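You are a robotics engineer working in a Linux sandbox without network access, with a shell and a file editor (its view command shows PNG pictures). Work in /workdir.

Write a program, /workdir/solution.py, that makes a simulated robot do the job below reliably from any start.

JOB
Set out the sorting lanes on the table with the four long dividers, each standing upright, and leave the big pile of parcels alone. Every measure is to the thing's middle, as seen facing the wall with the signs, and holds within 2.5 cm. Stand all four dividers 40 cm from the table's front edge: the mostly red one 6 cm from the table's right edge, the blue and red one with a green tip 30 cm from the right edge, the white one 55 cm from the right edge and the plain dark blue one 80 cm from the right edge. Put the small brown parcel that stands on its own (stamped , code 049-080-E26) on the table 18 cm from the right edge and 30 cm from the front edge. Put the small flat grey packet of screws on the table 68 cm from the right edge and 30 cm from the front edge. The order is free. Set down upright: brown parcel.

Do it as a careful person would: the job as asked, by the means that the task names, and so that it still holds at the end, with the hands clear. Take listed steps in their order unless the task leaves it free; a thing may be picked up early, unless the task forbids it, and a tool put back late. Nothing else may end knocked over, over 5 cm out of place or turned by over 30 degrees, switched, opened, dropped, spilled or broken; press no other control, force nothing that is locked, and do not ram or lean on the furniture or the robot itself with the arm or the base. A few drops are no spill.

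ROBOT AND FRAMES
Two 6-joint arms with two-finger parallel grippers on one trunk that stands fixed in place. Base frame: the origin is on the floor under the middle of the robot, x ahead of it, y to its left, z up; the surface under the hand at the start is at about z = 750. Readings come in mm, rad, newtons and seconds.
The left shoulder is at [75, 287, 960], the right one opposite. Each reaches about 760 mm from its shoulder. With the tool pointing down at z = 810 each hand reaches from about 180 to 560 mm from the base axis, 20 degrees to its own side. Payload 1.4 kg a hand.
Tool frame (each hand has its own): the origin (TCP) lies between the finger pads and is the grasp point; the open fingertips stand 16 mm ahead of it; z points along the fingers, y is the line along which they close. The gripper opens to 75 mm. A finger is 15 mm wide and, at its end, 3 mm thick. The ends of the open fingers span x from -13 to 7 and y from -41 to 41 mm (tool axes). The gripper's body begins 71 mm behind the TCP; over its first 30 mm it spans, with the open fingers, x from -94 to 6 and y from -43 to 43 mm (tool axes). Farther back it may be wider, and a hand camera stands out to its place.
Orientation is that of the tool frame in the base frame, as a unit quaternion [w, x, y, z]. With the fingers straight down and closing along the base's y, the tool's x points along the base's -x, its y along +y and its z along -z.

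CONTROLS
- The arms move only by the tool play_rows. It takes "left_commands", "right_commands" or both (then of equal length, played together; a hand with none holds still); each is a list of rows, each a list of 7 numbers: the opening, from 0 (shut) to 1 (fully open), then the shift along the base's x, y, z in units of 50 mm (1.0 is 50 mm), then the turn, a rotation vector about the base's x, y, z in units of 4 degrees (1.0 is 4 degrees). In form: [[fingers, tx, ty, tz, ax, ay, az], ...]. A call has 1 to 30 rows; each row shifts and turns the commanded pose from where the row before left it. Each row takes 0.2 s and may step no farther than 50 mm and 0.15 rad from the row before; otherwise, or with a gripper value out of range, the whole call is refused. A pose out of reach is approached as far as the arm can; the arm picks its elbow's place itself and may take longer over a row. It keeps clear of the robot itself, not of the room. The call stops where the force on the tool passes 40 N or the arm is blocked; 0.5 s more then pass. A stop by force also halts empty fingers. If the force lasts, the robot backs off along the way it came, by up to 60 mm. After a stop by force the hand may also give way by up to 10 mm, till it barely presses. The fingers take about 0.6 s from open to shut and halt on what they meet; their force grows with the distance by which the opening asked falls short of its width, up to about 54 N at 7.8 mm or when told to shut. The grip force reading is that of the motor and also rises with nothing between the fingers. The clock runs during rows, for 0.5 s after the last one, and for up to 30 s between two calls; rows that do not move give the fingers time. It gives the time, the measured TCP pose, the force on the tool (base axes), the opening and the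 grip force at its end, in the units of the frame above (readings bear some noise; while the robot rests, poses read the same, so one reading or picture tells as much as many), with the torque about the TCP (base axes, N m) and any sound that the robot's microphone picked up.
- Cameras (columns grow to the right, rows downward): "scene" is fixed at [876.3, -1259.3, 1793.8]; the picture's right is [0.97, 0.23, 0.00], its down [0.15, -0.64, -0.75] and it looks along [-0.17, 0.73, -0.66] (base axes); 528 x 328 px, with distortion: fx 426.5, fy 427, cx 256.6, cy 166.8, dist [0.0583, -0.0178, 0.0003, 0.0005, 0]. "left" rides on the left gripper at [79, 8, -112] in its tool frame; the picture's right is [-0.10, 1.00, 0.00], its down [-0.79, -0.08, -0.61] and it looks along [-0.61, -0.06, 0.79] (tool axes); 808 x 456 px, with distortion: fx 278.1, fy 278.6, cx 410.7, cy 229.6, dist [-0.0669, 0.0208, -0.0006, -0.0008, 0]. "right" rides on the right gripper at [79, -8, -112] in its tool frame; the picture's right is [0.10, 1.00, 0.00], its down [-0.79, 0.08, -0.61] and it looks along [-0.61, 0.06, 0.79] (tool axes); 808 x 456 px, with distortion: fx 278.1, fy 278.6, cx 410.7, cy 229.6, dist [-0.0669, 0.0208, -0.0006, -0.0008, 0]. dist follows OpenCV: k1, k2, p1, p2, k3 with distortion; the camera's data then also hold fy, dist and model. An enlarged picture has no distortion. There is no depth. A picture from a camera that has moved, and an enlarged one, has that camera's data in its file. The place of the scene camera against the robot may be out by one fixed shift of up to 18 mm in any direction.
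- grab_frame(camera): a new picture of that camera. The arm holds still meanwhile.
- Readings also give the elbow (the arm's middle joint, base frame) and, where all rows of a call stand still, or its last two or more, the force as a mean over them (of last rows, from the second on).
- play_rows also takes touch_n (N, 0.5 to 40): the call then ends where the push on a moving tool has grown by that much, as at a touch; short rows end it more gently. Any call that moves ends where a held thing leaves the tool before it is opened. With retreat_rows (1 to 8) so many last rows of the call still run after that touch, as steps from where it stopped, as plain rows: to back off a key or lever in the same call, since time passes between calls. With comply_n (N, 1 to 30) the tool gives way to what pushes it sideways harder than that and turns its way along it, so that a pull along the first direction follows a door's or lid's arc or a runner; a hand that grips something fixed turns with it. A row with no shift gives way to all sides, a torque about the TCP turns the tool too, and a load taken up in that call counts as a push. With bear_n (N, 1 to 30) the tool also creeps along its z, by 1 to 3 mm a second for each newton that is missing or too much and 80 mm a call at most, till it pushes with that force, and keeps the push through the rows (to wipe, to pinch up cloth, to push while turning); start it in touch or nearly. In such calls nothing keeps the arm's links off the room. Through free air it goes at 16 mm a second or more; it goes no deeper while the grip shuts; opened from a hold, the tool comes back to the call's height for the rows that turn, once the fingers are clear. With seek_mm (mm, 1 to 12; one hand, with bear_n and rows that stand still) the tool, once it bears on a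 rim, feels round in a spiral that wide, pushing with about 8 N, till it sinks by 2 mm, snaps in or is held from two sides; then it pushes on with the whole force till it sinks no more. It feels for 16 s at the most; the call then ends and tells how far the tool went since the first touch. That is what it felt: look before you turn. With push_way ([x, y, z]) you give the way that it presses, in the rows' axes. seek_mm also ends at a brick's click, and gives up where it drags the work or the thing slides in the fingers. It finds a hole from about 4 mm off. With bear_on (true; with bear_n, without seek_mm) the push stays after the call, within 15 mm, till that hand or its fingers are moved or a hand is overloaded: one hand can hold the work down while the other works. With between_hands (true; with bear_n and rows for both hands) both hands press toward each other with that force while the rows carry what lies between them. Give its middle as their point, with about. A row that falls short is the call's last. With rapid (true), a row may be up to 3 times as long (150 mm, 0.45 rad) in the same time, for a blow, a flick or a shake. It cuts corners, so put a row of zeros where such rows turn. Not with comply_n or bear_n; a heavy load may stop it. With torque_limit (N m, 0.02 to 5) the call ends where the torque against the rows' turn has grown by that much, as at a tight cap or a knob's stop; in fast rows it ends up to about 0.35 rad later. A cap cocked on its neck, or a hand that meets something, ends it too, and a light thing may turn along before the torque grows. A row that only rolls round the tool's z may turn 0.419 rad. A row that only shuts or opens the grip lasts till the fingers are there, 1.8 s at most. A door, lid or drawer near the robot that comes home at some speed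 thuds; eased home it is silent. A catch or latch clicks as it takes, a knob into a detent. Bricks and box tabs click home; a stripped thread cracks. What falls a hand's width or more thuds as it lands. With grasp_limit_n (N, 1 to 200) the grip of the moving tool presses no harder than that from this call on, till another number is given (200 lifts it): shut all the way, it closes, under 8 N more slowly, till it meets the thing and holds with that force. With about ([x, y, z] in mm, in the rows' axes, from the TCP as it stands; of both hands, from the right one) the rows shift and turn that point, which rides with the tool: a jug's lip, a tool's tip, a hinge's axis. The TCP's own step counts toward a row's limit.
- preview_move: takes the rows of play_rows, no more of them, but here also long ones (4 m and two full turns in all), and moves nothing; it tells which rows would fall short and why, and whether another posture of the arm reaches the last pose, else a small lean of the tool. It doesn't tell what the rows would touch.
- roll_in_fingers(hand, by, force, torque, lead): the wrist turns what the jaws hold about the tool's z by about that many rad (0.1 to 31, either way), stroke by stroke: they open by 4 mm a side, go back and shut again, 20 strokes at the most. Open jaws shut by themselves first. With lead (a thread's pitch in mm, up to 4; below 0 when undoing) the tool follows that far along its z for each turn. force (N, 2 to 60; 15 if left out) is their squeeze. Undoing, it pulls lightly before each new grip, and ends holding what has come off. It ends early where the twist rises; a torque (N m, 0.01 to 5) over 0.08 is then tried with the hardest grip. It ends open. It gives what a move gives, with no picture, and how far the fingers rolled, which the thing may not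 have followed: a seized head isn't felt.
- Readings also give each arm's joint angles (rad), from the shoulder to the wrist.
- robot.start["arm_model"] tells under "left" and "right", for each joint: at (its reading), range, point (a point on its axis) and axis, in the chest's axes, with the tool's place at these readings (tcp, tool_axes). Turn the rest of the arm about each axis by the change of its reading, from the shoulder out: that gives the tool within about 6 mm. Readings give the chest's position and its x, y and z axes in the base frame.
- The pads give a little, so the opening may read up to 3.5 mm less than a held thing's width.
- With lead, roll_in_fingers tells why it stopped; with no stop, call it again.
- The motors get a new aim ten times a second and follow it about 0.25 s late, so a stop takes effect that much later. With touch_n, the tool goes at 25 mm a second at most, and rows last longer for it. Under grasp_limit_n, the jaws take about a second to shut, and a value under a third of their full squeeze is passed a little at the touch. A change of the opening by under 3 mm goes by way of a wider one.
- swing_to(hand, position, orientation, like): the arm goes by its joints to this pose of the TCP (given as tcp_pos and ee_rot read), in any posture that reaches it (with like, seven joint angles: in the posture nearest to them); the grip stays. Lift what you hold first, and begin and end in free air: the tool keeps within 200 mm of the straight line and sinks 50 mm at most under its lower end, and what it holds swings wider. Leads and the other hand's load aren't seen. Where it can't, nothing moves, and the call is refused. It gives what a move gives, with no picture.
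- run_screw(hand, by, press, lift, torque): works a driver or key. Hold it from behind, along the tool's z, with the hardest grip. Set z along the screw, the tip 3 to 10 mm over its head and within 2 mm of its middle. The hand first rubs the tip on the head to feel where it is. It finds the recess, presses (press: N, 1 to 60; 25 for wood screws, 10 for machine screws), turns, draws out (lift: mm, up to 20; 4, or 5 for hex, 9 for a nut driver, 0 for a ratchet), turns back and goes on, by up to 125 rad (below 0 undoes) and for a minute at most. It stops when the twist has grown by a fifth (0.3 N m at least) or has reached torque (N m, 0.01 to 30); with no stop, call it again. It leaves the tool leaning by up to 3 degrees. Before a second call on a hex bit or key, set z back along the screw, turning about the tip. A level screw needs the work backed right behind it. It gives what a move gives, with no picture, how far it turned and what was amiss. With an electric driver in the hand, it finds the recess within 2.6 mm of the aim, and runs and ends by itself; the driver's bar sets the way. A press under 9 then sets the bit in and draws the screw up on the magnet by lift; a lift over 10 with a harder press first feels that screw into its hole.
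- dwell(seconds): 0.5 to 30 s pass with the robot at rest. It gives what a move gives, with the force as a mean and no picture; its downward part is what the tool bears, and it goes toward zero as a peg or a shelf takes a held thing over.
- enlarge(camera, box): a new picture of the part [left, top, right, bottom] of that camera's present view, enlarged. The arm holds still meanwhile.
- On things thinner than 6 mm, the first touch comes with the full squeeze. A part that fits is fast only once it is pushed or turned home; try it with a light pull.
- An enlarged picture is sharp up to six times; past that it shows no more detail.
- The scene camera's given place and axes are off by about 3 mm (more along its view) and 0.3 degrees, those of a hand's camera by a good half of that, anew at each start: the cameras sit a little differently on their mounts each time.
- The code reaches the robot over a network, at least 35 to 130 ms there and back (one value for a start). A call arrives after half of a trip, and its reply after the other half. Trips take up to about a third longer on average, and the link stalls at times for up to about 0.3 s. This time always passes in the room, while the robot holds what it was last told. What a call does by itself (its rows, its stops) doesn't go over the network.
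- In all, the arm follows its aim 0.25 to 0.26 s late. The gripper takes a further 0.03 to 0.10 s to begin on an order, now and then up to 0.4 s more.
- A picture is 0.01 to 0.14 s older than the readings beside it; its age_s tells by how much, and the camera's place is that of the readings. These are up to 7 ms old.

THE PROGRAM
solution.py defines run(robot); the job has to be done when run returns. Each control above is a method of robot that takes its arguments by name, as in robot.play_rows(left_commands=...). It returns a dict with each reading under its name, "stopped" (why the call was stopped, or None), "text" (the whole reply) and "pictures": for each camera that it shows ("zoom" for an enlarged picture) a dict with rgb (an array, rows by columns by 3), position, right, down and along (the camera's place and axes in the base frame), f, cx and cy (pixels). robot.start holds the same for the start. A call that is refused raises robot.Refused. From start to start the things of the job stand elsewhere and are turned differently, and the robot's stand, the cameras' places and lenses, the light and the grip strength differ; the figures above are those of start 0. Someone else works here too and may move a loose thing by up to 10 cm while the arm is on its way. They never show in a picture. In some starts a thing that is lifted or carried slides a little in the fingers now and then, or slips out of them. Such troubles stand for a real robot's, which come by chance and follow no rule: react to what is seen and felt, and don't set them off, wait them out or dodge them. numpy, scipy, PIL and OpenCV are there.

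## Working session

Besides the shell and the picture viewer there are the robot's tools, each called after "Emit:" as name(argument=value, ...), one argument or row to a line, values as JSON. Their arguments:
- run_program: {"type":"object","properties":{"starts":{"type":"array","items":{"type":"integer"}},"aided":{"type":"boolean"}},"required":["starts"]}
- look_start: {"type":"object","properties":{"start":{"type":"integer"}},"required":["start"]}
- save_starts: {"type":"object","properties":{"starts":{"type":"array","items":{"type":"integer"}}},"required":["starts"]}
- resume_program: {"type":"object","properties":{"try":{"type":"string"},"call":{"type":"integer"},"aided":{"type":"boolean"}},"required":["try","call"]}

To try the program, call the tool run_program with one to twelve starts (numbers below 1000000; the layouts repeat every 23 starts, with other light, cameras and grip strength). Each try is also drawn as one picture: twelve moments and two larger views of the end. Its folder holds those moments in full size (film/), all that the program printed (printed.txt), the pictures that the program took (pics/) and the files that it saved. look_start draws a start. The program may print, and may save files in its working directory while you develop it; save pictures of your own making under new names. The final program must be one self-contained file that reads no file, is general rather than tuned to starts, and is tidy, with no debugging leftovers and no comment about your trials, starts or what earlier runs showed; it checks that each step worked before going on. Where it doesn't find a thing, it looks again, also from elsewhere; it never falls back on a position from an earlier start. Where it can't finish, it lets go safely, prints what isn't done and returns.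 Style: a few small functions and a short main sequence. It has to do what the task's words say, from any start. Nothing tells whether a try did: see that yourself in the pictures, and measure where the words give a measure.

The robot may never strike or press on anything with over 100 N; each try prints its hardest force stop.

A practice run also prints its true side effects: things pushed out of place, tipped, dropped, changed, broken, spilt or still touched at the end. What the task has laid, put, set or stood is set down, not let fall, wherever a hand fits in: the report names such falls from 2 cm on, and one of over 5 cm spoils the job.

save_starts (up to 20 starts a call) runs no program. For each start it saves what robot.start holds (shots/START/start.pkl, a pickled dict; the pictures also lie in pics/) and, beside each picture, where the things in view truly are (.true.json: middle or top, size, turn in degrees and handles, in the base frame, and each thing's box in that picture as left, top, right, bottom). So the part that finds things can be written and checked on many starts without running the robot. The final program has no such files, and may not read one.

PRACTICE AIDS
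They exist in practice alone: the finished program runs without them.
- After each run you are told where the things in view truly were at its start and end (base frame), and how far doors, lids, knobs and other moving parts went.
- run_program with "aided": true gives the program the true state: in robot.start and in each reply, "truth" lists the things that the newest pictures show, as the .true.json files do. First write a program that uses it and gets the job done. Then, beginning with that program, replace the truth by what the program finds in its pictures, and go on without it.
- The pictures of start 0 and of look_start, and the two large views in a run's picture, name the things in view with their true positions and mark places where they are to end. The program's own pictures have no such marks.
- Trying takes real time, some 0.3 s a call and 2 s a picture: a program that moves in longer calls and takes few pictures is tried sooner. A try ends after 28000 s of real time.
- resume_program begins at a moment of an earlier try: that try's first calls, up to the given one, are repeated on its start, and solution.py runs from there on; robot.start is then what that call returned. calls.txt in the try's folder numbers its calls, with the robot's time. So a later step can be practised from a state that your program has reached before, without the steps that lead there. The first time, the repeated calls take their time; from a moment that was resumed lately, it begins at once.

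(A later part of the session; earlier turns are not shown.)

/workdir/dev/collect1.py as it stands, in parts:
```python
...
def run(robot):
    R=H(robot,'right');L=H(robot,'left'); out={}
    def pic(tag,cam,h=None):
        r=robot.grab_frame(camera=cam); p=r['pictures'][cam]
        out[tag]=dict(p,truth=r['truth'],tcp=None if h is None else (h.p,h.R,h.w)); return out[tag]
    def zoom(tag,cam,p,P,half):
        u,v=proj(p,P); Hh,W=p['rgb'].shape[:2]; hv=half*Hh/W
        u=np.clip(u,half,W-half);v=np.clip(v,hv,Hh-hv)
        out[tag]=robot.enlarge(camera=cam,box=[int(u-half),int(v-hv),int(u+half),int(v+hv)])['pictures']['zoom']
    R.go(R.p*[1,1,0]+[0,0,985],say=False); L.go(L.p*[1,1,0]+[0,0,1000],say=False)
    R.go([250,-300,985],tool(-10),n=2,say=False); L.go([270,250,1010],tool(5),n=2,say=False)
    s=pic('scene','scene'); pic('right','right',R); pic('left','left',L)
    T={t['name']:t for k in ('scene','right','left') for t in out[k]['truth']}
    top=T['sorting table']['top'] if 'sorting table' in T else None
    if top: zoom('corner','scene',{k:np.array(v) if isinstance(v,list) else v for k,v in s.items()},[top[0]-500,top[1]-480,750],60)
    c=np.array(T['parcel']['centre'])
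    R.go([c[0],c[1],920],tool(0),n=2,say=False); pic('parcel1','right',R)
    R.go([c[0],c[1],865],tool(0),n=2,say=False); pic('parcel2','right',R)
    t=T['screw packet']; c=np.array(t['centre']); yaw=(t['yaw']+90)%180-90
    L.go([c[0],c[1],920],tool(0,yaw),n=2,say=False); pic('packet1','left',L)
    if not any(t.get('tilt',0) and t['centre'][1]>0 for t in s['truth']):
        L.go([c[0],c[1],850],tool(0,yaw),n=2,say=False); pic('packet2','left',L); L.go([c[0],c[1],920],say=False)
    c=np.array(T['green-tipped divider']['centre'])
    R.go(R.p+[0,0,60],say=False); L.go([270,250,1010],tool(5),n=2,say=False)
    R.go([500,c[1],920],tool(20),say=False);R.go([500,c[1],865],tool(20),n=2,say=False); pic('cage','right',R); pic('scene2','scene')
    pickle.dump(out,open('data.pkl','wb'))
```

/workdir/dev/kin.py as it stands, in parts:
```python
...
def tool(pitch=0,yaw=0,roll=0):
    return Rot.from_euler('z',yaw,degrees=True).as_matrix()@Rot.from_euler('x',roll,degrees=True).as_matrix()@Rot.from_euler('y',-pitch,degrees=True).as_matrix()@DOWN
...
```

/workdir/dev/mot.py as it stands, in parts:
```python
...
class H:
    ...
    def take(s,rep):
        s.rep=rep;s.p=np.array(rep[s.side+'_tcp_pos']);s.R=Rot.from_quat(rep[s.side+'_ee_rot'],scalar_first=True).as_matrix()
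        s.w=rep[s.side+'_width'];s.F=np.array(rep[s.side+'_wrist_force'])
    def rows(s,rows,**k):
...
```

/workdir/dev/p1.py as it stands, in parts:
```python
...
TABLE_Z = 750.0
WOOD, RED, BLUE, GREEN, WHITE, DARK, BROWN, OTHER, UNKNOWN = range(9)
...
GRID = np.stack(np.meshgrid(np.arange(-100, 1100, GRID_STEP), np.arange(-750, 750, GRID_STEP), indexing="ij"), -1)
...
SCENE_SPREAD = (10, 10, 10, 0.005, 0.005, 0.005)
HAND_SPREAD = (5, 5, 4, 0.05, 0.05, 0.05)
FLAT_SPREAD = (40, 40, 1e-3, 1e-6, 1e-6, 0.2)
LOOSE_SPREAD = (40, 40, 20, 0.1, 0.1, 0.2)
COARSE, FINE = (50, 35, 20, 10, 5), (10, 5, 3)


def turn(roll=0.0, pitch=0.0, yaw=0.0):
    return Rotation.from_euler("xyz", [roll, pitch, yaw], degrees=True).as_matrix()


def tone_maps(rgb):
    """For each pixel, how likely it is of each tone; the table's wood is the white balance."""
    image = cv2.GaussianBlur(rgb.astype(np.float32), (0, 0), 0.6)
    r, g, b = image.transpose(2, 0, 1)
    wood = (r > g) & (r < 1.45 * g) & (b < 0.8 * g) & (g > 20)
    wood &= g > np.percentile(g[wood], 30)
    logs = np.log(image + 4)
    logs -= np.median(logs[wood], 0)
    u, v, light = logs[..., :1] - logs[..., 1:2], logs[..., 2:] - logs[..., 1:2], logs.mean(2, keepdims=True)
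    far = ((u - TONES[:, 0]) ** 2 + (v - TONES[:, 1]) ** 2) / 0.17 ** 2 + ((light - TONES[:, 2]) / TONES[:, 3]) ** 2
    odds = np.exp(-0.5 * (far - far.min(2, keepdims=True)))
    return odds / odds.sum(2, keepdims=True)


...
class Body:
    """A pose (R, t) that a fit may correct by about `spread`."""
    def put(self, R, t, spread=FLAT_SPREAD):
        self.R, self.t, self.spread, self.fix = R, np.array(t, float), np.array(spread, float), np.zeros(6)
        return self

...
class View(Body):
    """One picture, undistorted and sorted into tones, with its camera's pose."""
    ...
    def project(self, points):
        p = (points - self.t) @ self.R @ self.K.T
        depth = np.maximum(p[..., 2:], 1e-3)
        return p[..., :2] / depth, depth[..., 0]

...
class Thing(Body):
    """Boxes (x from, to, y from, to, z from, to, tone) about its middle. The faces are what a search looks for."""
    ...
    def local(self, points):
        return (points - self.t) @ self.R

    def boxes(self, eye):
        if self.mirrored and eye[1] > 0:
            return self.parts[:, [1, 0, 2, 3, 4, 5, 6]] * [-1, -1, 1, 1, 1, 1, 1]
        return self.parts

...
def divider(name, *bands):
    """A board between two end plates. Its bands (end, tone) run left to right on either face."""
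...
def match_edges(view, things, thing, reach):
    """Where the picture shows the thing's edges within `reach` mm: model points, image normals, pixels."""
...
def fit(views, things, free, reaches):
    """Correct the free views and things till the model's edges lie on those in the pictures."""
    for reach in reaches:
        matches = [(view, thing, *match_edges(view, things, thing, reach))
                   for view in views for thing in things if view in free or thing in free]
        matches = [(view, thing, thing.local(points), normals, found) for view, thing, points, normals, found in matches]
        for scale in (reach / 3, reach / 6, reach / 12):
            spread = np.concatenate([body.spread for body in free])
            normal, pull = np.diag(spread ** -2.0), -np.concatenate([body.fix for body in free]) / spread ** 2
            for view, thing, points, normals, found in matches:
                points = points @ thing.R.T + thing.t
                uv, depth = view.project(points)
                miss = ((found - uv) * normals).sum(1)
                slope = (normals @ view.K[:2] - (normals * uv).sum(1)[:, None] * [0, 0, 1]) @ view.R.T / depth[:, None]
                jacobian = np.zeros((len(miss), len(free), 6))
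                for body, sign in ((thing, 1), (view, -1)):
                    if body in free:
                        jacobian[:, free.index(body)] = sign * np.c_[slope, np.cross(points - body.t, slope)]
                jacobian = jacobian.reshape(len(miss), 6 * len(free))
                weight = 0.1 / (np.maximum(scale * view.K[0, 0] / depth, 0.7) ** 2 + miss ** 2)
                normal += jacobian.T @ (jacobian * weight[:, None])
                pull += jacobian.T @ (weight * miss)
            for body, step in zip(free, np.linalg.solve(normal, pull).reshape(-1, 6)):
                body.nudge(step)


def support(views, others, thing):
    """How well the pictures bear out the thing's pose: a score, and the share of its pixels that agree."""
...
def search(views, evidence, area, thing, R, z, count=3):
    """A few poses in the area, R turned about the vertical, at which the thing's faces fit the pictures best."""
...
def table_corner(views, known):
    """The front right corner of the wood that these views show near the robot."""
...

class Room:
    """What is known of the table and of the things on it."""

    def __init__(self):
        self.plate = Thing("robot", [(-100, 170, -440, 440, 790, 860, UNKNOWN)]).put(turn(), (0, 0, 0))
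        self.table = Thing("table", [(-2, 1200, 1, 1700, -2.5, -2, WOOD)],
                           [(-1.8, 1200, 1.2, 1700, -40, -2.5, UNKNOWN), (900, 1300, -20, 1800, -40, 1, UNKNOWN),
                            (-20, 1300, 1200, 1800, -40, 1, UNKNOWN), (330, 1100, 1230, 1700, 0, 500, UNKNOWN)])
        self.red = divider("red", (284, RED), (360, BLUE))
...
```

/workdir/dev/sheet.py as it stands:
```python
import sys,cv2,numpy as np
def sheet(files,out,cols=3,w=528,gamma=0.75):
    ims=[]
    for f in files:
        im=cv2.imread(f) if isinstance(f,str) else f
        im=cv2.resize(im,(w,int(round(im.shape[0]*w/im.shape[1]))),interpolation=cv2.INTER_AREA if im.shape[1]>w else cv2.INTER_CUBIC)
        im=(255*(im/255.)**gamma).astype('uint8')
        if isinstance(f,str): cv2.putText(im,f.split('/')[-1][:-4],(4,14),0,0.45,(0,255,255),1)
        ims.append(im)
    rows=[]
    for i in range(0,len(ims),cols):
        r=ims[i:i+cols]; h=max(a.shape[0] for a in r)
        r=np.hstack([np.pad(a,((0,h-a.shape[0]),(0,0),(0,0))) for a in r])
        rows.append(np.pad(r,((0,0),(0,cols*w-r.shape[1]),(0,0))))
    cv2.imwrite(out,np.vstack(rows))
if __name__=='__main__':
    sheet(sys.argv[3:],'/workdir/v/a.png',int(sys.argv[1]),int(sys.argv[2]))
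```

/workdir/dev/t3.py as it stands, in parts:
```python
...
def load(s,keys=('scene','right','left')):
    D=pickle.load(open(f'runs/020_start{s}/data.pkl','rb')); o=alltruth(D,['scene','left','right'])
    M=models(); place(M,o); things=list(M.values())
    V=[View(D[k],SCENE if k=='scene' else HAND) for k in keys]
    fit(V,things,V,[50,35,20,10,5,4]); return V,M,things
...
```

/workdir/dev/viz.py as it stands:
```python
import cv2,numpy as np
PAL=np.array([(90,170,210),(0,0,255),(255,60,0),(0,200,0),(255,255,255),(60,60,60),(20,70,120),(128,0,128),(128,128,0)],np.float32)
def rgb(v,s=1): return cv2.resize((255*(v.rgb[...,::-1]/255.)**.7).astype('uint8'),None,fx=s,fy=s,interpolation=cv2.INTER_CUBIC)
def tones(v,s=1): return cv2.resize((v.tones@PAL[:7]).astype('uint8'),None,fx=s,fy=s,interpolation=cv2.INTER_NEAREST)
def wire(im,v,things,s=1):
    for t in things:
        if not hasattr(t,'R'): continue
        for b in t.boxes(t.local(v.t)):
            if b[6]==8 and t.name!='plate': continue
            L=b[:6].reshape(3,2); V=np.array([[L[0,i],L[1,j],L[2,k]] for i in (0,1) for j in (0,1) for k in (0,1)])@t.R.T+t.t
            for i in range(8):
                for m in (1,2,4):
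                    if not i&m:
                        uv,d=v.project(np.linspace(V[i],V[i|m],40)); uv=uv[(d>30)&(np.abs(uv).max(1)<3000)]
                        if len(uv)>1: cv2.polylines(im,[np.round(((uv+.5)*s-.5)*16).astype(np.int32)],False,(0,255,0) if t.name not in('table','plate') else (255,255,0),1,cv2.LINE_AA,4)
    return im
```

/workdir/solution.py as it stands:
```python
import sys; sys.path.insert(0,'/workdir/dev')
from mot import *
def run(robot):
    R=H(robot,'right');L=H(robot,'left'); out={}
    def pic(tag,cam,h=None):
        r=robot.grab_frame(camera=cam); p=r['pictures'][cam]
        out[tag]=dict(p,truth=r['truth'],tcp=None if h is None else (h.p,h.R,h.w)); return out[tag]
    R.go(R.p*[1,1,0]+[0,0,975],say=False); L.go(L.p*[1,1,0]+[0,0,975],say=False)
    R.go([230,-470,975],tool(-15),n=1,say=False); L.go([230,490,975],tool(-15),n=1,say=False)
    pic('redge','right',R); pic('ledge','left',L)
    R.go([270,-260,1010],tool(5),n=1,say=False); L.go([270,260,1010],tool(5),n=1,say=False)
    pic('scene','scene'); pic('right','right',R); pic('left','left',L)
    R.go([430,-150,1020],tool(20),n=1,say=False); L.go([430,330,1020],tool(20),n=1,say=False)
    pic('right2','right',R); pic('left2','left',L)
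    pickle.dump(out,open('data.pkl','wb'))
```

```bash
cd /workdir; python3 - <<'E'
s=open('dev/p1.py').read()
s=s[:s.index('class Room')]
s=s.replace('''COARSE, FINE = (50, 35, 20, 10, 5), (10, 5, 3)
''','''COARSE, FINE = (50, 35, 20, 10, 5), (10, 5, 3)
OPEN = 75.0
SAFE_Z = 875.0
PLATE_CLEAR_X = 532.0
CAGE_GAP, CAGE_Z, CAGE_PITCH = 7.0, 792.0, 22.0
LEG = 70.0
''')
s=s.replace('''def tone_maps''','''def tool(pitch=0.0, yaw=0.0, roll=0.0):
    """The hand pointing down, its fingers swung forward by `pitch`, rolled about x and turned by `yaw`."""
    return turn(roll, 0, yaw) @ turn(pitch=180 - pitch)


def heading(axis):
    """The direction of a two-ended axis on the table, from -90 to 90 degrees."""
    return (np.degrees(np.arctan2(axis[1], axis[0])) + 90) % 180 - 90


def tone_maps''')
s=s.replace('''    def boxes(self, eye):''','''    @property
    def yaw(self):
        return heading(self.R[:, 0])

    @property
    def upright(self):
        return self.R[2, 2] > 0.9

    def boxes(self, eye):''')
s+='''class Hand:
    """One arm. Its pose (R, t) is the reading, corrected by what its camera last showed."""

    def __init__(self, robot, side):
        self.robot, self.side, self.sign, self.opening = robot, side, 1 if side == "left" else -1, OPEN
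        self.lean, self.shift = np.eye(3), np.zeros(3)
        self.read(robot.start)

    def read(self, reply):
        self.width = reply[self.side + "_width"]
        self.R = self.lean @ Rotation.from_quat(np.roll(reply[self.side + "_ee_rot"], -1)).as_matrix()
        self.t = self.shift + reply[self.side + "_tcp_pos"]

    def view(self):
        view = View(self.robot.grab_frame(camera=self.side)["pictures"][self.side], HAND_SPREAD)
        view.put(self.lean @ view.R, self.t + self.lean @ (view.t - self.t + self.shift), HAND_SPREAD)
        self.mount = view.R.T @ self.R, (self.t - view.t) @ view.R
        return view

    def learn(self, view):
        """Take over the pose of the latest view, after that has been fitted to the room."""
        R, t = view.R @ self.mount[0], view.t + view.R @ self.mount[1]
        self.lean, self.shift, self.R, self.t = R @ self.R.T @ self.lean, self.shift + t - self.t, R, t

    def play(self, shift, spin, count, **options):
        row = [self.opening / OPEN, *(np.array(shift) / 50 / count), *(np.degrees(spin) / 4 / count)]
        reply = self.robot.play_rows(**{self.side + "_commands": [[float(value) for value in row]] * count}, **options)
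        self.read(reply)
        return not reply["stopped"]

    def move(self, t, R=None, pace=40, **options):
        """One straight move; false if it was stopped on the way."""
        shift, spin = t - self.t, Rotation.from_matrix((self.R if R is None else R) @ self.R.T).as_rotvec()
        count = int(min(30, 1 + max(np.linalg.norm(shift) / pace, np.linalg.norm(spin) / 0.12)))
        return self.play(shift, spin, count, **options)

    def go(self, t, R, within=3.0):
        """Move, and make up for what the soft joints leave over."""
        for _ in range(4):
            if not self.move(t, R) or np.linalg.norm(t - self.t) < within:
                break
        return np.linalg.norm(t - self.t) < 10

    def jaws(self, opening, **options):
        self.opening = opening
        self.play((0, 0, 0), (0, 0, 0), 2, **options)

    def rise(self, z=SAFE_Z):
        if self.t[2] < z - 5:
            self.move(np.array([*self.t[:2], z]), pace=25)

    def perch(self, x=270, y=260, z=1010, pitch=5):
        """Go to a place high above the table, from where the camera sees much of it."""
        self.rise(920)
        self.move(np.array([x, self.sign * y, z]), tool(pitch))


class Room:
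    """What is known of the table and of the things on it, and the means to look at them."""

    def __init__(self, robot):
        self.robot, self.hands = robot, [Hand(robot, "right"), Hand(robot, "left")]
        self.plate = Thing("base plate", [(-100, 170, -440, 440, 790, 860, UNKNOWN)]).put(turn(), (0, 0, 0))
        self.table = Thing("table", [(-2, 1200, 1, 1700, -2.5, -2, WOOD)],
                           [(-1.8, 1200, 1.2, 1700, -40, -2.5, UNKNOWN), (900, 1300, -20, 1800, -40, 1, UNKNOWN),
                            (-20, 1300, 1200, 1800, -40, 1, UNKNOWN), (330, 1100, 1230, 1700, 0, 500, UNKNOWN)])
        green = divider("green-tipped divider", (170, BLUE), (308, RED), (360, GREEN))
        red = divider("red divider", (284, RED), (360, BLUE))
        blue, white = divider("blue divider", (360, BLUE)), divider("white divider", (360, WHITE))
        self.parcel = Thing("parcel", [(-33, 58, -28, 28, 39, 40, WHITE)],
                            [(-65, 65, -33, 33, -40, 38.5, BROWN), (-65, 65, -33, 33, 38.5, 39, WOOD)])
        self.packet = Thing("packet", [(-38, 38, -28.5, 28.5, -1, 0, WHITE)])
        self.things = [green, red, blue, white, self.parcel, self.packet]
        self.goals = {red: (400, 60), self.parcel: (300, 180), green: (400, 300), white: (400, 550),
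                      self.packet: (300, 680), blue: (400, 800)}

    def known(self, but=None):
        return [self.plate, self.table] + [thing for thing in self.things if thing.found and thing is not but]

    def locate(self, views, thing, reaches=COARSE):
        """Search the table for the thing in each of its postures, and keep the pose that the pictures support best."""
        others = self.known(but=thing)
        results = [(1.2 * support(views, others, thing)[0], thing.R, thing.t, thing.spread)] if thing.found else []
        evidence = [view.evidence(others) for view in views]
        cells = self.table.local(np.dstack([GRID, GRID[..., 0]]))[..., :2]
        area = ((cells > -30) & (cells < (950, 1200))).all(2)
        for roll, height in {self.parcel: [(0, 40)], self.packet: [(0, 8)]}.get(thing, [(0, 36), (90, 21)]):
            spread = LOOSE_SPREAD if roll else FLAT_SPREAD
            poses = search(views, evidence, area, thing, turn(roll), TABLE_Z + height)
            R, t = max(poses, key=lambda pose: support(views, others, thing.put(*pose)))
            for flip in (0, 180) if thing is self.parcel or roll else (0,):
                fit(views, others + [thing.put(turn(yaw=flip) @ R, t, spread)], [thing], reaches)
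                if np.linalg.norm(thing.fix[3:]) < 0.5:
                    results.append((support(views, others, thing)[0], thing.R, thing.t, spread))
        _, R, t, spread = max(results, key=lambda result: result[0], default=(0, R, t, spread))
        for step in (30, 8) if thing.mirrored else ():
            shifted = [t + R[:, 0] * step * k for k in (0, -1, 1, -2, 2, -3, 3)]
            t = max(shifted, key=lambda t: support(views, others, thing.put(R, t)))
        thing.share = support(views, others, thing.put(R, t, spread))[1]
        thing.found = thing.share > 0.4 or not reaches

    def scene_view(self):
        return View(self.robot.grab_frame(camera="scene")["pictures"]["scene"], SCENE_SPREAD)

    def survey(self):
        """The first look: find the table's edges, the things, and how the cameras truly sit."""
        views = []
        for place in ((230, 480, 975, -15), ()):
            for hand in self.hands:
                hand.perch(*place)
            views += [hand.view() for hand in self.hands]
        self.table.put(turn(), (*table_corner(views[:2], [self.plate]), TABLE_Z))
        self.scene = self.scene_view()
        views.append(self.scene)
        for alone, together in (((), COARSE), (COARSE, FINE)):
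            for thing in self.things:
                thing.found = False
            for thing in self.things:
                self.locate(views, thing, alone)
            fit(views, self.known(), views + self.known()[1:], together)
        for hand, view in zip(self.hands, views[2:]):
            hand.learn(view)

    def look(self, things):
        """New pictures from where the hands are: find these things again, and the hands' true poses."""
        moving = [hand.view() for hand in self.hands]
        views = moving + [self.scene_view().put(self.scene.R, self.scene.t, SCENE_SPREAD)]
        for thing in self.known()[2:]:
            thing.put(thing.R, thing.t, thing.spread)
        fit(views, self.known(), moving + [thing for thing in things if thing.found], COARSE[2:])
        for thing in things:
            self.locate(views, thing)
        fit(views, self.known(), moving + [thing for thing in things if thing.found], FINE)
        for hand, view in zip(self.hands, moving):
            hand.learn(view)
        return all(thing.found for thing in things)

    def look_around(self):
        """Look at everything with the hands out of the way, and from other places while something is missing."""
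        for place in ((), (330, 120, 1020, 10), (330, 420, 1020, 10), (430, 260, 1020, 20)):
            for hand in self.hands:
                hand.perch(*place)
            if self.look([thing for thing in self.things if not (place and thing.found)]):
                break

    def goal(self, thing):
        t = self.table.t + self.table.R @ (*self.goals[thing], thing.t[2] - TABLE_Z)
        if thing.mirrored:
            t[0] += np.clip(PLATE_CLEAR_X - t[0], 0, 12)
        return t

    def placed(self, thing):
        if not (thing.found and thing.upright):
            return False
        straight = not thing.mirrored or abs(thing.yaw - self.table.yaw) < 2.5
        return straight and np.abs(self.goal(thing) - thing.t).max() < 10

    def clearance(self, thing, t, yaw):
        """The least gap on the table between the thing, put at this pose, and the others or the robot."""
        gaps = [footprint_gap(footprint(thing, t, yaw), footprint(other, other.t, other.yaw))
                for other in self.known(but=thing) if other is not self.table and (other is not self.plate or thing.mirrored)]
        return min(gaps, default=np.inf)

    def free(self, thing, t, yaw):
        """Whether the thing can slide straight to this pose without coming too near to anything."""
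        least = min(4.0, self.clearance(thing, thing.t, thing.yaw) - 1, self.clearance(thing, self.goal(thing), self.table.yaw) - 1)
        return all(self.clearance(thing, thing.t + share * (t - thing.t), thing.yaw + share * (yaw - thing.yaw)) > max(least, -12)
                   for share in np.linspace(0, 1, 20)[1:])


def footprint(thing, t, yaw):
    """The corners of the thing's outline on the table, for this place and turn."""
    (x0, x1), (y0, y1) = thing.hull[:2], thing.hull[2:4] if thing.upright else thing.hull[4:]
    return np.array([(x0, y0), (x1, y0), (x1, y1), (x0, y1)]) @ turn(yaw=yaw)[:2, :2].T + t[:2]


def footprint_gap(one, other):
    """The gap between two rectangles along their best separating side; below zero they overlap."""
    axes = np.vstack([np.diff(one[:3], axis=0), np.diff(other[:3], axis=0)])
    axes = axes / np.linalg.norm(axes, axis=1, keepdims=True)
    a, b = one @ axes.T, other @ axes.T
    return np.maximum(a.min(0) - b.max(0), b.min(0) - a.max(0)).max()


def straddle(room, hand, thing, grip, opening):
    """Bring the open fingers down on both sides of the thing, to the pose that grip() gives as the thing now lies."""
    hand.jaws(opening, grasp_limit_n=200)
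    height, hover = SAFE_Z + 20, thing.t[2] + thing.hull[5] + 30
    for _ in range(7):
        t, R = grip()
        hand.go(np.array([*t[:2], height]), R)
        if not room.look([thing]):
            break
        t, R = grip()
        near = np.linalg.norm((t - hand.t)[:2]) < 12
        if near and height == hover and hand.go(np.array([*t[:2], height]), R, 1.0):
            hand.move(t, R, pace=10, touch_n=12)
            if room.look([thing]) and np.abs(grip()[0] - hand.t).max() < 10:
                return True
            near = False
        height = hover if near else SAFE_Z
        hand.rise(height)
    return False


def carry(room, hand, thing):
    """Pick the parcel or the packet up, only just off the table if the way is free, and set it down at its place."""
    depth = 15 if thing is room.parcel else 12

    def grip():
        return thing.t + (0, 0, depth), tool(10, thing.yaw)

    if not straddle(room, hand, thing, grip, OPEN):
        return
    hand.jaws(0, grasp_limit_n=15)
    if hand.width > 40:
        lift = np.array([0, 0, 14 if room.free(thing, room.goal(thing), room.table.yaw) else 100])
        spin = turn(yaw=room.table.yaw - thing.yaw)
        t, R = room.goal(thing) + spin @ (hand.t - thing.t), spin @ hand.R
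        if hand.move(hand.t + lift, pace=10) and hand.move(t + lift, R, pace=15) and hand.go(t + lift, R):
            hand.move(t - (0, 0, 3), R, pace=8, touch_n=8)
    hand.jaws(OPEN)


def next_leg(room, board):
    """The next pose on the board's way: straight for its place, else ahead or sideways first."""
    miss, yaw = room.goal(board) - board.t, board.yaw + np.clip(room.table.yaw - board.yaw, -8, 8)
    for way in (miss, miss * (1, 0, 0), miss * (0, 1, 0)):
        leg = way * min(1, LEG / max(np.linalg.norm(way), 1))
        if (way is miss or np.linalg.norm(leg) > 5) and room.free(board, board.t + leg, yaw):
            return board.t + leg, yaw
    return None


def slide(room, hand, board):
    """Slide a standing divider between nearly shut fingers, which hold it upright without squeezing the thin board."""
    def grip():
        reach = [105 + np.sqrt(max(495 ** 2 - (t[1] - 300 * hand.sign) ** 2, 0)) - t[0] for t in (board.t, room.goal(board))]
        along = np.clip(min(reach), -240, -120)
        return board.t + turn(yaw=board.yaw) @ (along, 0, CAGE_Z - board.t[2]), tool(CAGE_PITCH, board.yaw)

    if not straddle(room, hand, board, grip, 36):
        return
    hand.jaws(14)
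    hand.jaws(CAGE_GAP)
    play = 3.5
    for _ in range(12):
        held = (hand.t - board.t) @ turn(yaw=board.yaw)
        there = np.abs(room.goal(board) - board.t).max() < 5 and abs(board.yaw - room.table.yaw) < 1
        leg = None if there or abs(held[1]) > 15 else next_leg(room, board)
        if leg is None:
            break
        t, yaw = leg
        # The board only follows lengthwise while its far end drags sideways and so wedges it between the fingers.
        ahead, aside, _ = (t - board.t) @ turn(yaw=board.yaw)
        far = aside + 366 * np.radians(yaw - board.yaw)
        swing = np.copysign(max(abs(far), 0.25 * abs(ahead)), far)
        yaw += np.degrees((swing - far) / 366)
        twist = np.copysign(play, swing) if abs(swing) > 3 else 0
        hand.move(hand.t, tool(CAGE_PITCH, board.yaw + twist))
        hand.move(t + turn(yaw=yaw) @ (held[0], held[1], CAGE_Z - t[2]), tool(CAGE_PITCH, yaw + twist), pace=12)
        board.put(turn(yaw=yaw), t)
        if not (room.look([board]) and board.upright):
            break
        if abs(swing) > 20:
            play = np.clip(np.sign(swing) * (heading(hand.R[:, 1]) % 180 - 90 - board.yaw), 1.5, 7)
    hand.jaws(36)


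def run(robot):
    room = Room(robot)
    room.survey()
    tries = dict.fromkeys(room.goals, 0)
    while True:
        todo = [thing for thing in room.goals if thing.found and not room.placed(thing) and tries[thing] < 4]
        todo = [thing for thing in todo if thing.upright]
        if not todo:
            break
        thing = todo[0]
        tries[thing] += 1
        hand = room.hands[int(thing.t[1] + room.goal(thing)[1] > 0)]
        (slide if thing.mirrored else carry)(room, hand, thing)
        hand.rise()
        hand.jaws(OPEN)
        room.look_around()
    for thing in room.goals:
        if not room.placed(thing):
            print(f"Not done: the {thing.name} is not at its place.")
'''
open('dev/main.py','w').write(s)
E
cat > dev/wrap.py <<'E'
"""Debug wrapper: logs what the program does against the truth (aided runs only)."""
import sys,time,pickle,os,traceback; sys.path.insert(0,'/workdir/dev')
import numpy as np, cv2
import main
from main import *
np.set_printoptions(precision=0,suppress=True,linewidth=200)
LOG=None; TRUTH={}; N=[0]
def log(*a): print(*a,file=LOG,flush=True)
class Proxy:
    def __init__(s,r): s.r=r; s.start=r.start; s.Refused=r.Refused; s.pics={}
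    def __getattr__(s,k):
        f=getattr(s.r,k)
        def g(**kw):
            rep=f(**kw); N[0]+=1
            if k=='grab_frame':
                s.pics[kw['camera']]=rep['pictures'][kw['camera']]
                TRUTH[kw['camera']]=rep.get('truth') or []
            elif rep.get('stopped'): log('      STOP',N[0],rep['stopped'])
            if k!='grab_frame':
                s.last=rep
                for l in rep['text'].split('\n'):
                    if 'sound' in l.lower() or 'heard' in l.lower(): log('      SOUND',l)
            return rep
        return g
def true(thing):
    key={'parcel':'parcel','packet':'screw packet','green-tipped divider':'green-tipped divider'}.get(thing.name,'divider')
    c=[t for T in TRUTH.values() for t in T if t['name']==key and 'centre' in t]
    return min(c,key=lambda t:np.linalg.norm(t['centre']-thing.t)) if c else None
def desc(room,t):
    tr=true(t); s=f"{t.name[:5]} {t.t} {t.yaw:.1f} sh{getattr(t,'share',0):.2f}{'' if t.found else ' LOST'}{'' if t.upright else ' LYING'}"
    if tr: s+=f" e{t.t-room.off-tr['centre']} ey{(t.yaw-tr['yaw']-(90 if t.mirrored else 0)+90)%180-90:.1f} tilt{tr['tilt']}"
    return s
def patch(obj,name,after=None,before=None):
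    f=getattr(obj,name)
    def g(*a,**k):
        if before: before(*a,**k)
        r=f(*a,**k)
        if after: after(r,*a,**k)
        return r
    setattr(obj,name,g)
def a_survey(r,room):
    room.off=np.zeros(3); e=[t.t-true(t)['centre'] for t in room.things if true(t)]
    if e: room.off=np.median(e,0)*[1,1,0]
    log('survey table',room.table.t,f'{room.table.yaw:.2f}','off',room.off); [log('  ',desc(room,t)) for t in room.things]
def hd(h):
    y=heading(h.R[:,1])%180-90; return f"{h.side[0]} {np.array2string(h.t,precision=1)} y{y:.1f} w{h.width:.1f}"
def a_look(r,room,things):
    if len(things)==1:
        h=min(room.hands,key=lambda h:h.t[2]); log(f'  look#{N[0]}',desc(room,things[0]),'|',hd(h),'sh',h.shift)
    else:
        log(f'look#{N[0]}', ' '.join(f"{t.name[:3]}{(room.goal(t)-t.t)[:2]}{'' if t.found else 'LOST'}{'' if t.upright else 'LYING'}" for t in things))
        for t in things:
            tr=true(t)
            if tr and np.abs(t.t-room.off-tr['centre']).max()>7: log('   BAD',desc(room,t))
def a_move(r,h,t,R=None,*a,**k):
    if VERBOSE or 'touch_n' in k: log('    move',np.array(t),'err',np.array2string(h.t-t,precision=1),k,'F',np.array(h.robot.last[h.side+'_wrist_force']))
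VERBOSE=False
def run(robot,body=None):
    global LOG; LOG=open('log.txt','w'); t0=time.time()
    patch(Room,'survey',a_survey); patch(Room,'look',a_look); patch(Hand,'move',a_move)
    patch(Hand,'jaws',lambda r,h,o,**k: o<30 and log('    jaws',o,'->',hd(h)))
    for n in ('slide','carry','stand_up'):
        if hasattr(main,n): patch(main,n,before=lambda room,hand,thing,n=n: log(n.upper(),thing.name,hand.side,'goal',room.goal(thing)))
    try: (body or main.run)(Proxy(robot))
    except Exception: log(traceback.format_exc()); raise
    log(f'done {time.time()-t0:.0f}s')
E
printf 'import sys; sys.path.insert(0,"/workdir/dev")\nfrom wrap import run\n' > solution.py; python3 -c "
import sys; sys.path.insert(0,'dev')
import main,kin,numpy as np
print(np.abs(main.tool(20,30,10)-kin.tool(20,30,10)).max())"
```

```text
1.6653345369377348e-16
```

Emit:
run_program(
  starts=[0],
  aided=true,
)

```text
start 0: the program crashed; ended at 69 s after 53 calls; force stops 0; side effects: none; picture: runs/025_start0/film.png
truly, at the start (base frame, mm): divider middle [685.0, -332.0, 786.0], turned -90.0 degrees; sorting table top [795.0, -50.0, 750.0], turned -90.0 degrees; parcel middle [350.0, -260.0, 790.0], turned 0.0 degrees; green-tipped divider middle [632.0, -135.0, 786.0], turned -90.0 degrees; divider middle [633.0, 59.0, 786.0], turned -90.0 degrees; screw packet middle [311.0, 254.0, 758.0], turned -10.0 degrees; divider middle [658.0, 401.0, 786.0], turned -90.0 degrees
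truly, at the end (base frame, mm): divider middle [611.0, -441.0, 786.0], turned -89.0 degrees; sorting table top [795.0, -50.0, 750.0], turned -90.0 degrees; parcel middle [350.0, -260.0, 790.0], turned 0.0 degrees; green-tipped divider middle [632.0, -135.0, 786.0], turned -90.0 degrees; divider middle [633.0, 59.0, 786.0], turned -90.0 degrees; screw packet middle [311.0, 254.0, 758.0], turned -10.0 degrees; divider middle [658.0, 401.0, 786.0], turned -90.0 degrees
Traceback (most recent call last):
  File "/workdir/dev/wrap.py", line 64, in run
    try: (body or main.run)(Proxy(robot))
         ~~~~~~~~~~~~~~~~~~^^^^^^^^^^^^^^
  File "/workdir/dev/main.py", line 569, in run
    room.look_around()
    ~~~~~~~~~~~~~~~~^^
  File "/workdir/dev/main.py", line 426, in look_around
    hand.perch(*place)
    ~~~~~~~~~~^^^^^^^^
  File "/workdir/dev/main.py", line 338, in perch
    self.rise(920)
    ~~~~~~~~~^^^^^
  File "/workdir/dev/main.py", line 334, in rise
    self.move(np.array([*self.t[:2], z]), pace=25)
    ~~~~~~~~~^^^^^^^^^^^^^^^^^^^^^^^^^^^^^^^^^^^^^
  File "/workdir/dev/wrap.py", line 37, in g
    r=f(*a,**k)
  File "/workdir/dev/main.py", line 319, in move
    return self.play(shift, spin, count, **options)
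           ~~~~~~~~~^^^^^^^^^^^^^^^^^^^^^^^^^^^^^^^
  File "/workdir/dev/main.py", line 311, in play
    reply = self.robot.play_rows(**{self.side + "_commands": [[float(value) for value in row]] * count}, **options)
  File "/workdir/dev/wrap.py", line 14, in g
    rep=f(**kw); N[0]+=1
Refused: row 1 steps farther than a row can; nothing moved
```

```bash
cd /workdir; cat runs/025_start0/log.txt | head -30; tail -8 runs/025_start0/calls.txt | cut -c1-250
```

```text
survey table [ 169. -560.  750.] 0.11 off [-2.  1.  0.]
   green [ 630. -134.  786.] 0.0 sh0.87 e[0. 0. 0.] ey0.0 tilt0
   red d [ 685. -331.  786.] 0.0 sh0.74 e[ 2.  0. -0.] ey0.0 tilt0
   blue  [655. 401. 786.] -0.0 sh0.82 e[-1. -1.  0.] ey-0.0 tilt0
   white [631.  60. 786.] 0.0 sh0.89 e[-0. -0.  0.] ey0.0 tilt0
   parce [ 346. -260.  790.] 2.4 sh0.67 e[-2. -1. -0.] ey2.4 tilt0
   packe [309. 255. 758.] -10.4 sh0.79 e[ 0.  0. -0.] ey-0.4 tilt0
SLIDE red divider right goal [ 568. -499.  786.]
  look#15 red d [ 685. -331.  786.] -0.0 sh0.81 e[2. 0. 0.] ey-0.0 tilt0 | r [ 562.9 -329.7  892.6] y0.7 w35.9 sh [-7.  1. -2.]
  look#19 red d [ 685. -331.  786.] -0.0 sh0.79 e[2. 0. 0.] ey-0.0 tilt0 | r [ 562.9 -331.9  853.7] y0.4 w35.9 sh [-8.  1. -1.]
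    move [ 565. -331.  792.] err [ 5.4 -1.2  8.3] {'pace': 10, 'touch_n': 12} F [ 2. -1.  2.]
  look#26 red d [ 685. -331.  786.] -0.0 sh0.71 e[2. 0. 0.] ey-0.0 tilt0 | r [ 570.4 -332.9  801.1] y-0.2 w35.9 sh [-8.  0. -1.]
    jaws 14 -> r [ 568.8 -331.9  798.1] y0.2 w14.0
    jaws 7.0 -> r [ 568.8 -331.7  798. ] y0.2 w5.9
  look#33 red d [ 653. -385.  786.] -0.7 sh0.83 e[2. 1. 0.] ey0.3 tilt0 | r [ 529.8 -387.8  787.8] y-0.8 w6.2 sh [-8. -1.  1.]
  look#38 red d [ 611. -438.  786.] 0.7 sh0.69 e[ 2.  2. -2.] ey-0.3 tilt1 | r [ 484.1 -465.8  794.1] y8.7 w6.2 sh [ -9. -19.   7.]
look#47 gre[ -63. -125.] red[-42. -60.] blu[ -87. -160.] whi[-62. -70.] par[ 124. -118.] pac[ 158. -129.]LOST
  look#52 packe [310. 249. 758.] -11.4 sh0.21 LOST e[ 1. -6.  0.] ey-1.4 tilt0 | r [ 11164.2 -16029.8  -4061.4] y34.3 w74.9 sh [ 10869. -16038.  -5073.]
Traceback (most recent call last):
  File "/workdir/dev/wrap.py", line 64, in run
    try: (body or main.run)(Proxy(robot))
         ~~~~~~~~~~~~~~~~~~^^^^^^^^^^^^^^
  File "/workdir/dev/main.py", line 569, in run
    room.look_around()
    ~~~~~~~~~~~~~~~~^^
  File "/workdir/dev/main.py", line 426, in look_around
    hand.perch(*place)
    ~~~~~~~~~~^^^^^^^^
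  File "/workdir/dev/main.py", line 338, in perch
    self.rise(920)
45 58.8 s grab_frame
46 59.0 s grab_frame
47 59.2 s grab_frame
48 66.7 s play_rows
49 68.1 s play_rows
50 68.2 s grab_frame
51 68.4 s grab_frame
52 68.6 s grab_frame
```

```bash
cd /workdir; ls runs/025_start0/pics | grep png | tr '\n' ' '; python3 dev/sheet.py 3 640 runs/025_start0/pics/0{31,32,33,36,37,38}_*.png
```

```text
000_left.png 000_right.png 000_scene.png 003_right.png 004_left.png 008_right.png 009_left.png 010_scene.png 015_right.png 016_left.png 017_scene.png 019_right.png 020_left.png 021_scene.png 027_right.png 028_left.png 029_scene.png 035_right.png 036_left.png 037_scene.png 040_right.png 041_left.png 042_scene.png 050_right.png 051_left.png 052_scene.png 056_right.png 057_left.png 058_scene.png [ WARN:0@0.013] global loadsave.cpp:275 findDecoder imread_('runs/025_start0/pics/031_*.png'): can't open/read file: check file path/integrity
Traceback (most recent call last):
  File "/workdir/dev/sheet.py", line 17, in <module>
    sheet(sys.argv[3:],'/workdir/v/a.png',int(sys.argv[1]),int(sys.argv[2]))
    ~~~~~^^^^^^^^^^^^^^^^^^^^^^^^^^^^^^^^^^^^^^^^^^^^^^^^^^^^^^^^^^^^^^^^^^^
  File "/workdir/dev/sheet.py", line 6, in sheet
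    im=cv2.resize(im,(w,int(round(im.shape[0]*w/im.shape[1]))),interpolation=cv2.INTER_AREA if im.shape[1]>w else cv2.INTER_CUBIC)
                                  ^^^^^^^^
AttributeError: 'NoneType' object has no attribute 'shape'
```

View /workdir/v/a.png

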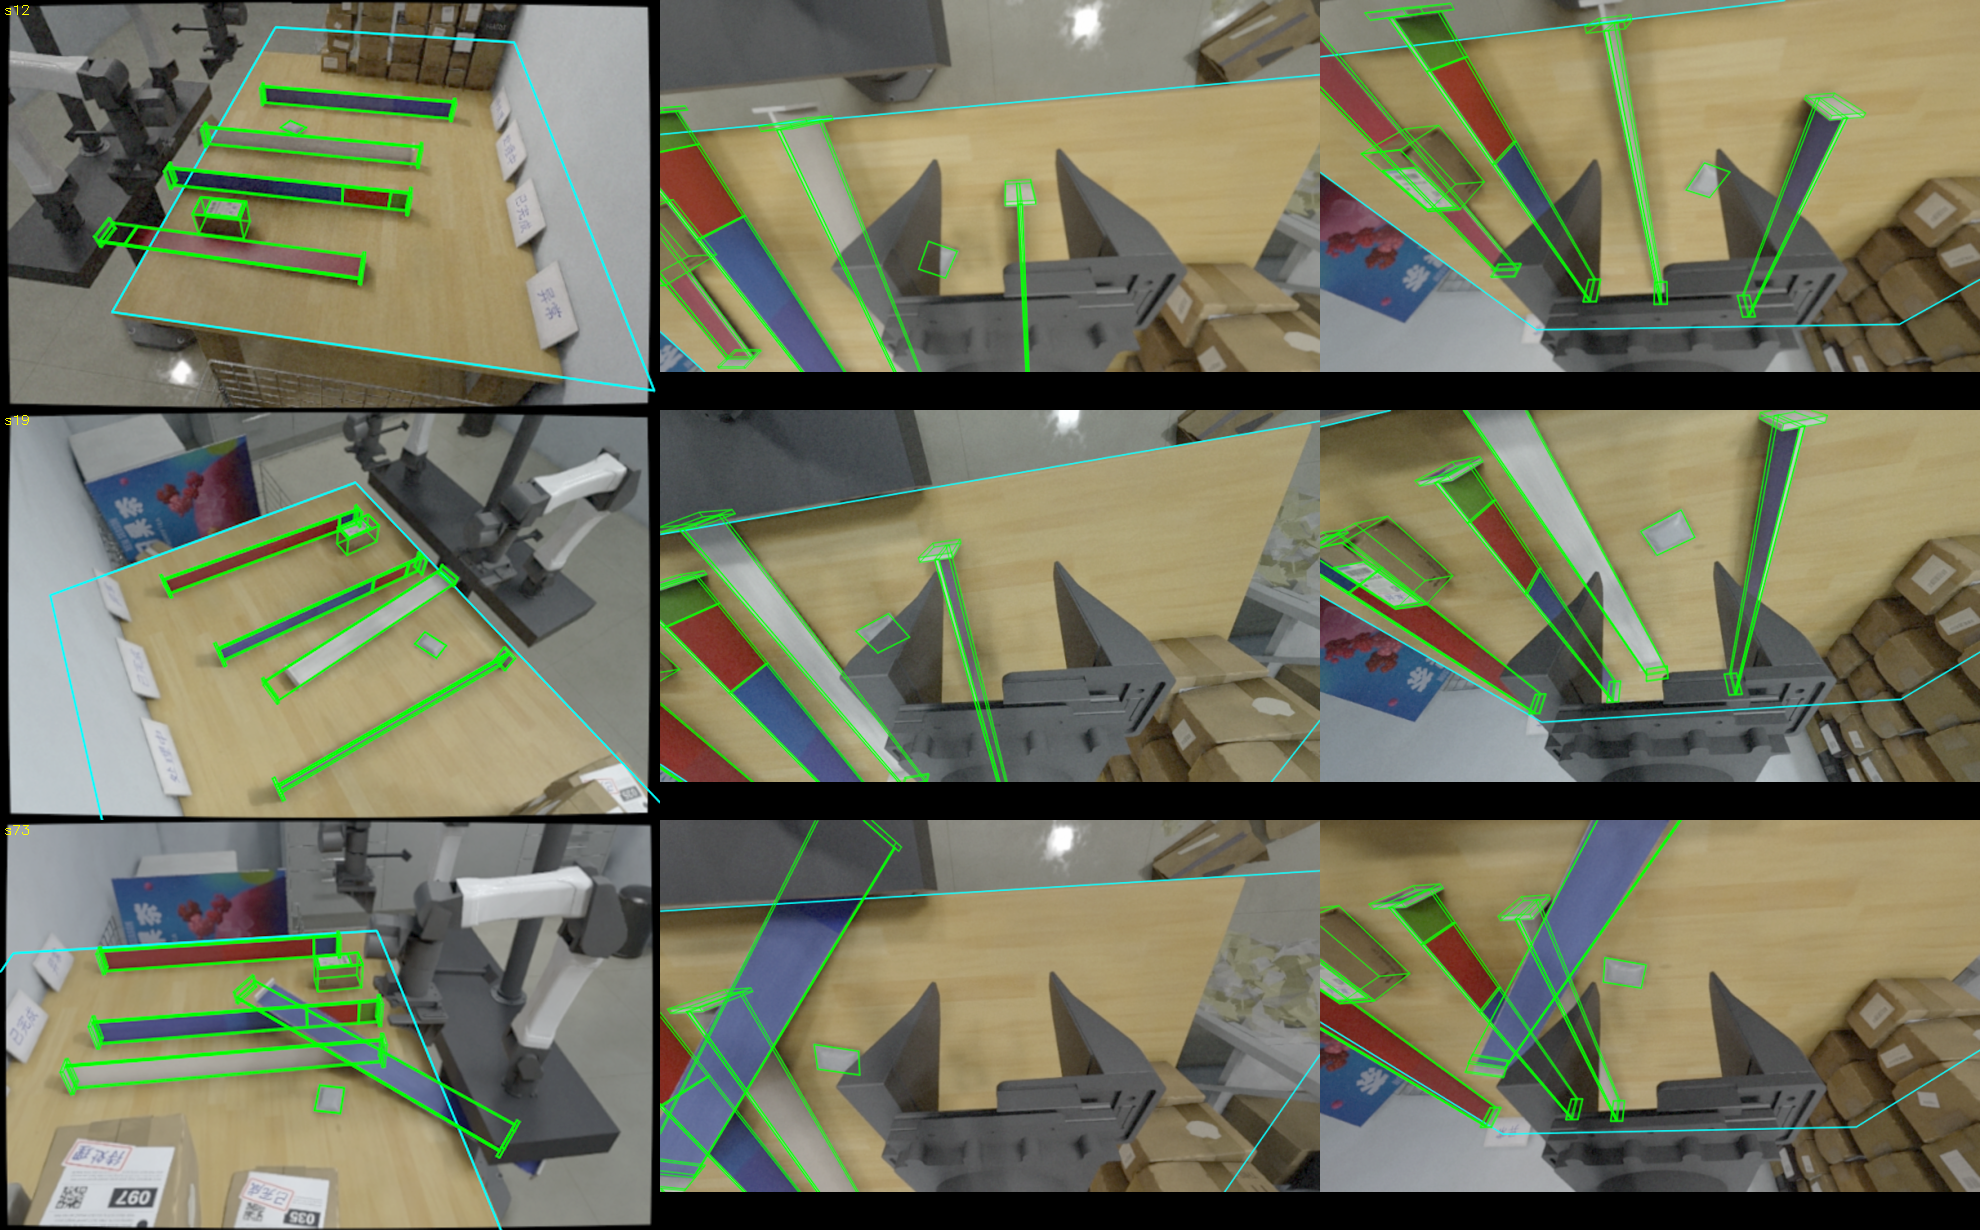

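```bash
cd /workdir; python3 dev/sheet.py 3 640 runs/025_start0/pics/0{35,36,37,40,41,42}_*.png
```

```text
(no output)
```

View /workdir/v/a.png

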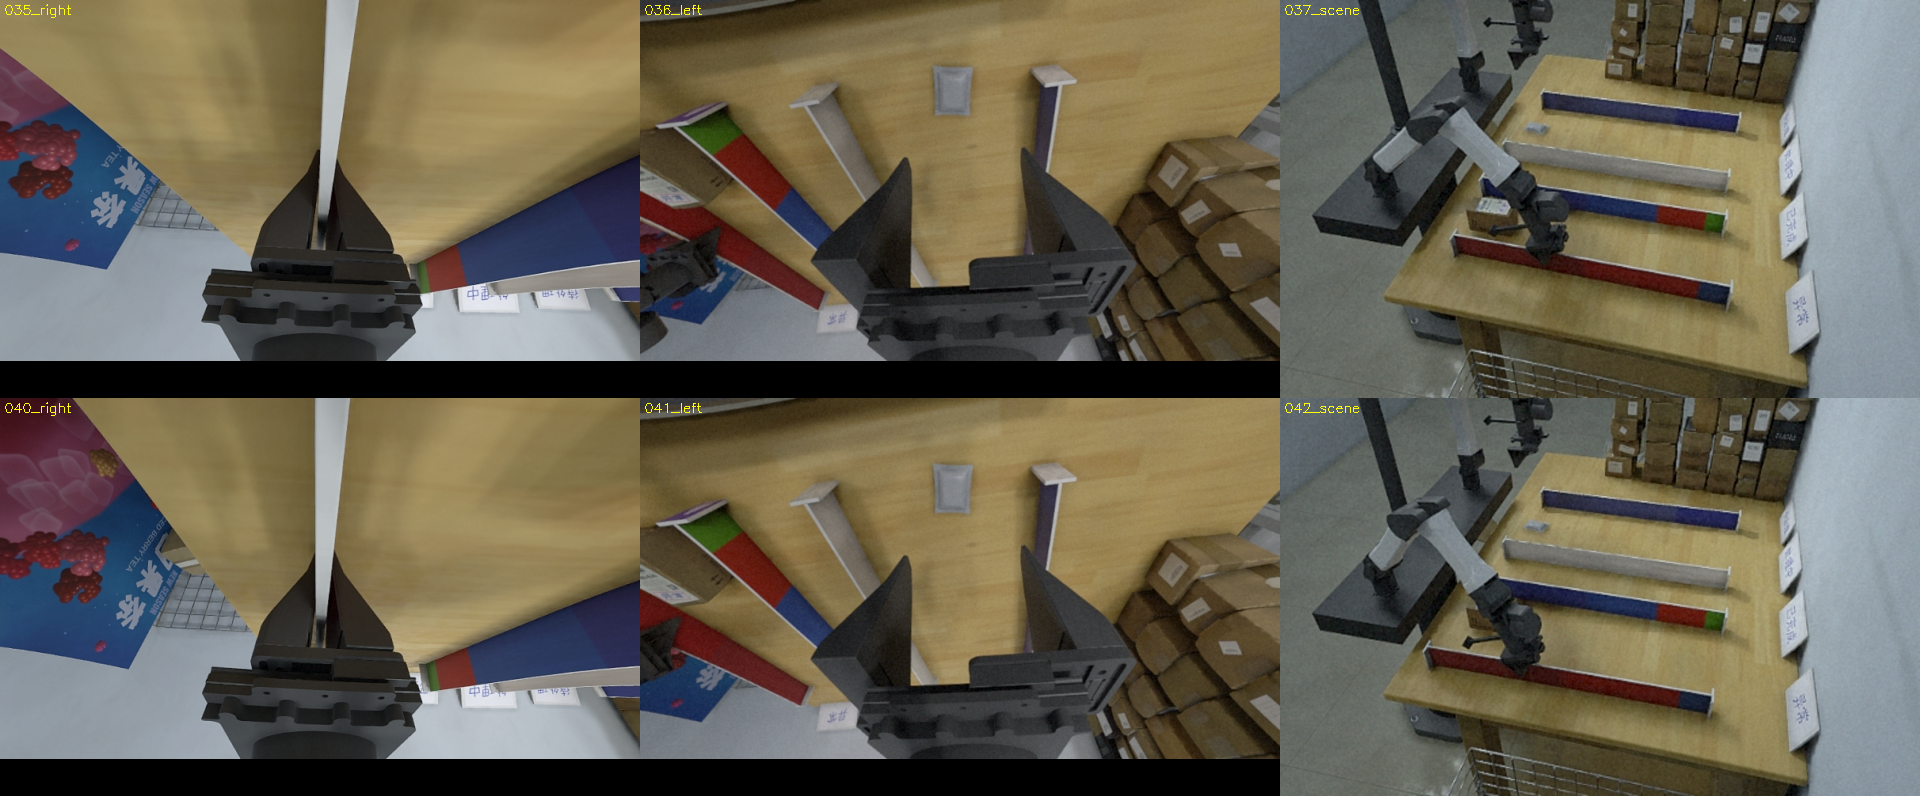

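```bash
cd /workdir; python3 - <<'E'
s=open('dev/wrap.py').read()
s=s.replace("def a_look(r,room,things):\n","""def state(room):
    return dict(things=[(t.found,t.R,t.t,t.spread) for t in [room.table]+room.things],scene=(room.scene.R,room.scene.t),off=room.off,
      hands=[{k:v for k,v in vars(h).items() if k!='robot'} for h in room.hands])
BEFORE=[None]
def b_look(room,things): BEFORE[0]=state(room)
def a_look(r,room,things):
    os.makedirs('looks',exist_ok=True)
    pickle.dump(dict(BEFORE[0],focus=[room.things.index(t) for t in things],pics=room.robot.pics,truth=TRUTH,after=state(room)),open(f'looks/{N[0]:03d}.pkl','wb'))
""").replace("patch(Room,'look',a_look)","patch(Room,'look',a_look,b_look)")
open('dev/wrap.py','w').write(s)
E
cat > dev/replay.py <<'E'
import sys,pickle,glob; sys.path.insert(0,'/workdir/dev')
import wrap,main
from main import *
from viz import *
from sheet import sheet
class Fake:
    def __init__(s,D): s.D=D; s.start={f'{k}_{n}':v for k in('left','right') for n,v in dict(width=75,ee_rot=[1,0,0,0],tcp_pos=[0,0,0]).items()}
    def grab_frame(s,camera): return dict(pictures={camera:s.D['pics'][camera]})
def restore(f,after=False):
    D=pickle.load(open(f,'rb')); room=Room(Fake(D)); S=D['after'] if after else D
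    for t,(fd,*p) in zip([room.table]+room.things,S['things']): t.put(*p).found=fd
    room.scene=Body().put(*S['scene']); room.off=D['off']
    for h,v in zip(room.hands,S['hands']): vars(h).update(v)
    wrap.TRUTH.clear(); wrap.TRUTH.update(D['truth'])
    return room,[room.things[i] for i in D['focus']]
def dots(v,things,reach=3):
    im=rgb(v)
    for t in things:
        P,n,f=match_edges(v,things,t,reach)
        for a,b in zip(v.project(P)[0],f):
            cv2.line(im,tuple(np.round(a).astype(int)),tuple(np.round(b).astype(int)),(255,0,255),1); cv2.circle(im,tuple(np.round(a).astype(int)),2,(0,255,0),-1)
    return im
if __name__=='__main__':
    room,focus=restore(sys.argv[1]); ims=[]; f0=main.fit; k=int(sys.argv[2])
    def fit(views,things,free,reaches):
        if len(free)==1 and free[0] in things: return f0(views,things,free,reaches)
        for r in reaches:
            ims.append(dots(views[k],things,r)); f0(views,things,free,[r])
            print(r,[ (v.fix[:3].round(),np.degrees(v.fix[3:]).round(1).tolist()) for v in free if v not in things],[wrap.desc(room,t) for t in focus[:1]])
    main.fit=fit; room.look(focus); [print(wrap.desc(room,t)) for t in focus]
    sheet(ims[:6],'v/a.png',3,640,1)
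E
```

```text
(no output)
```

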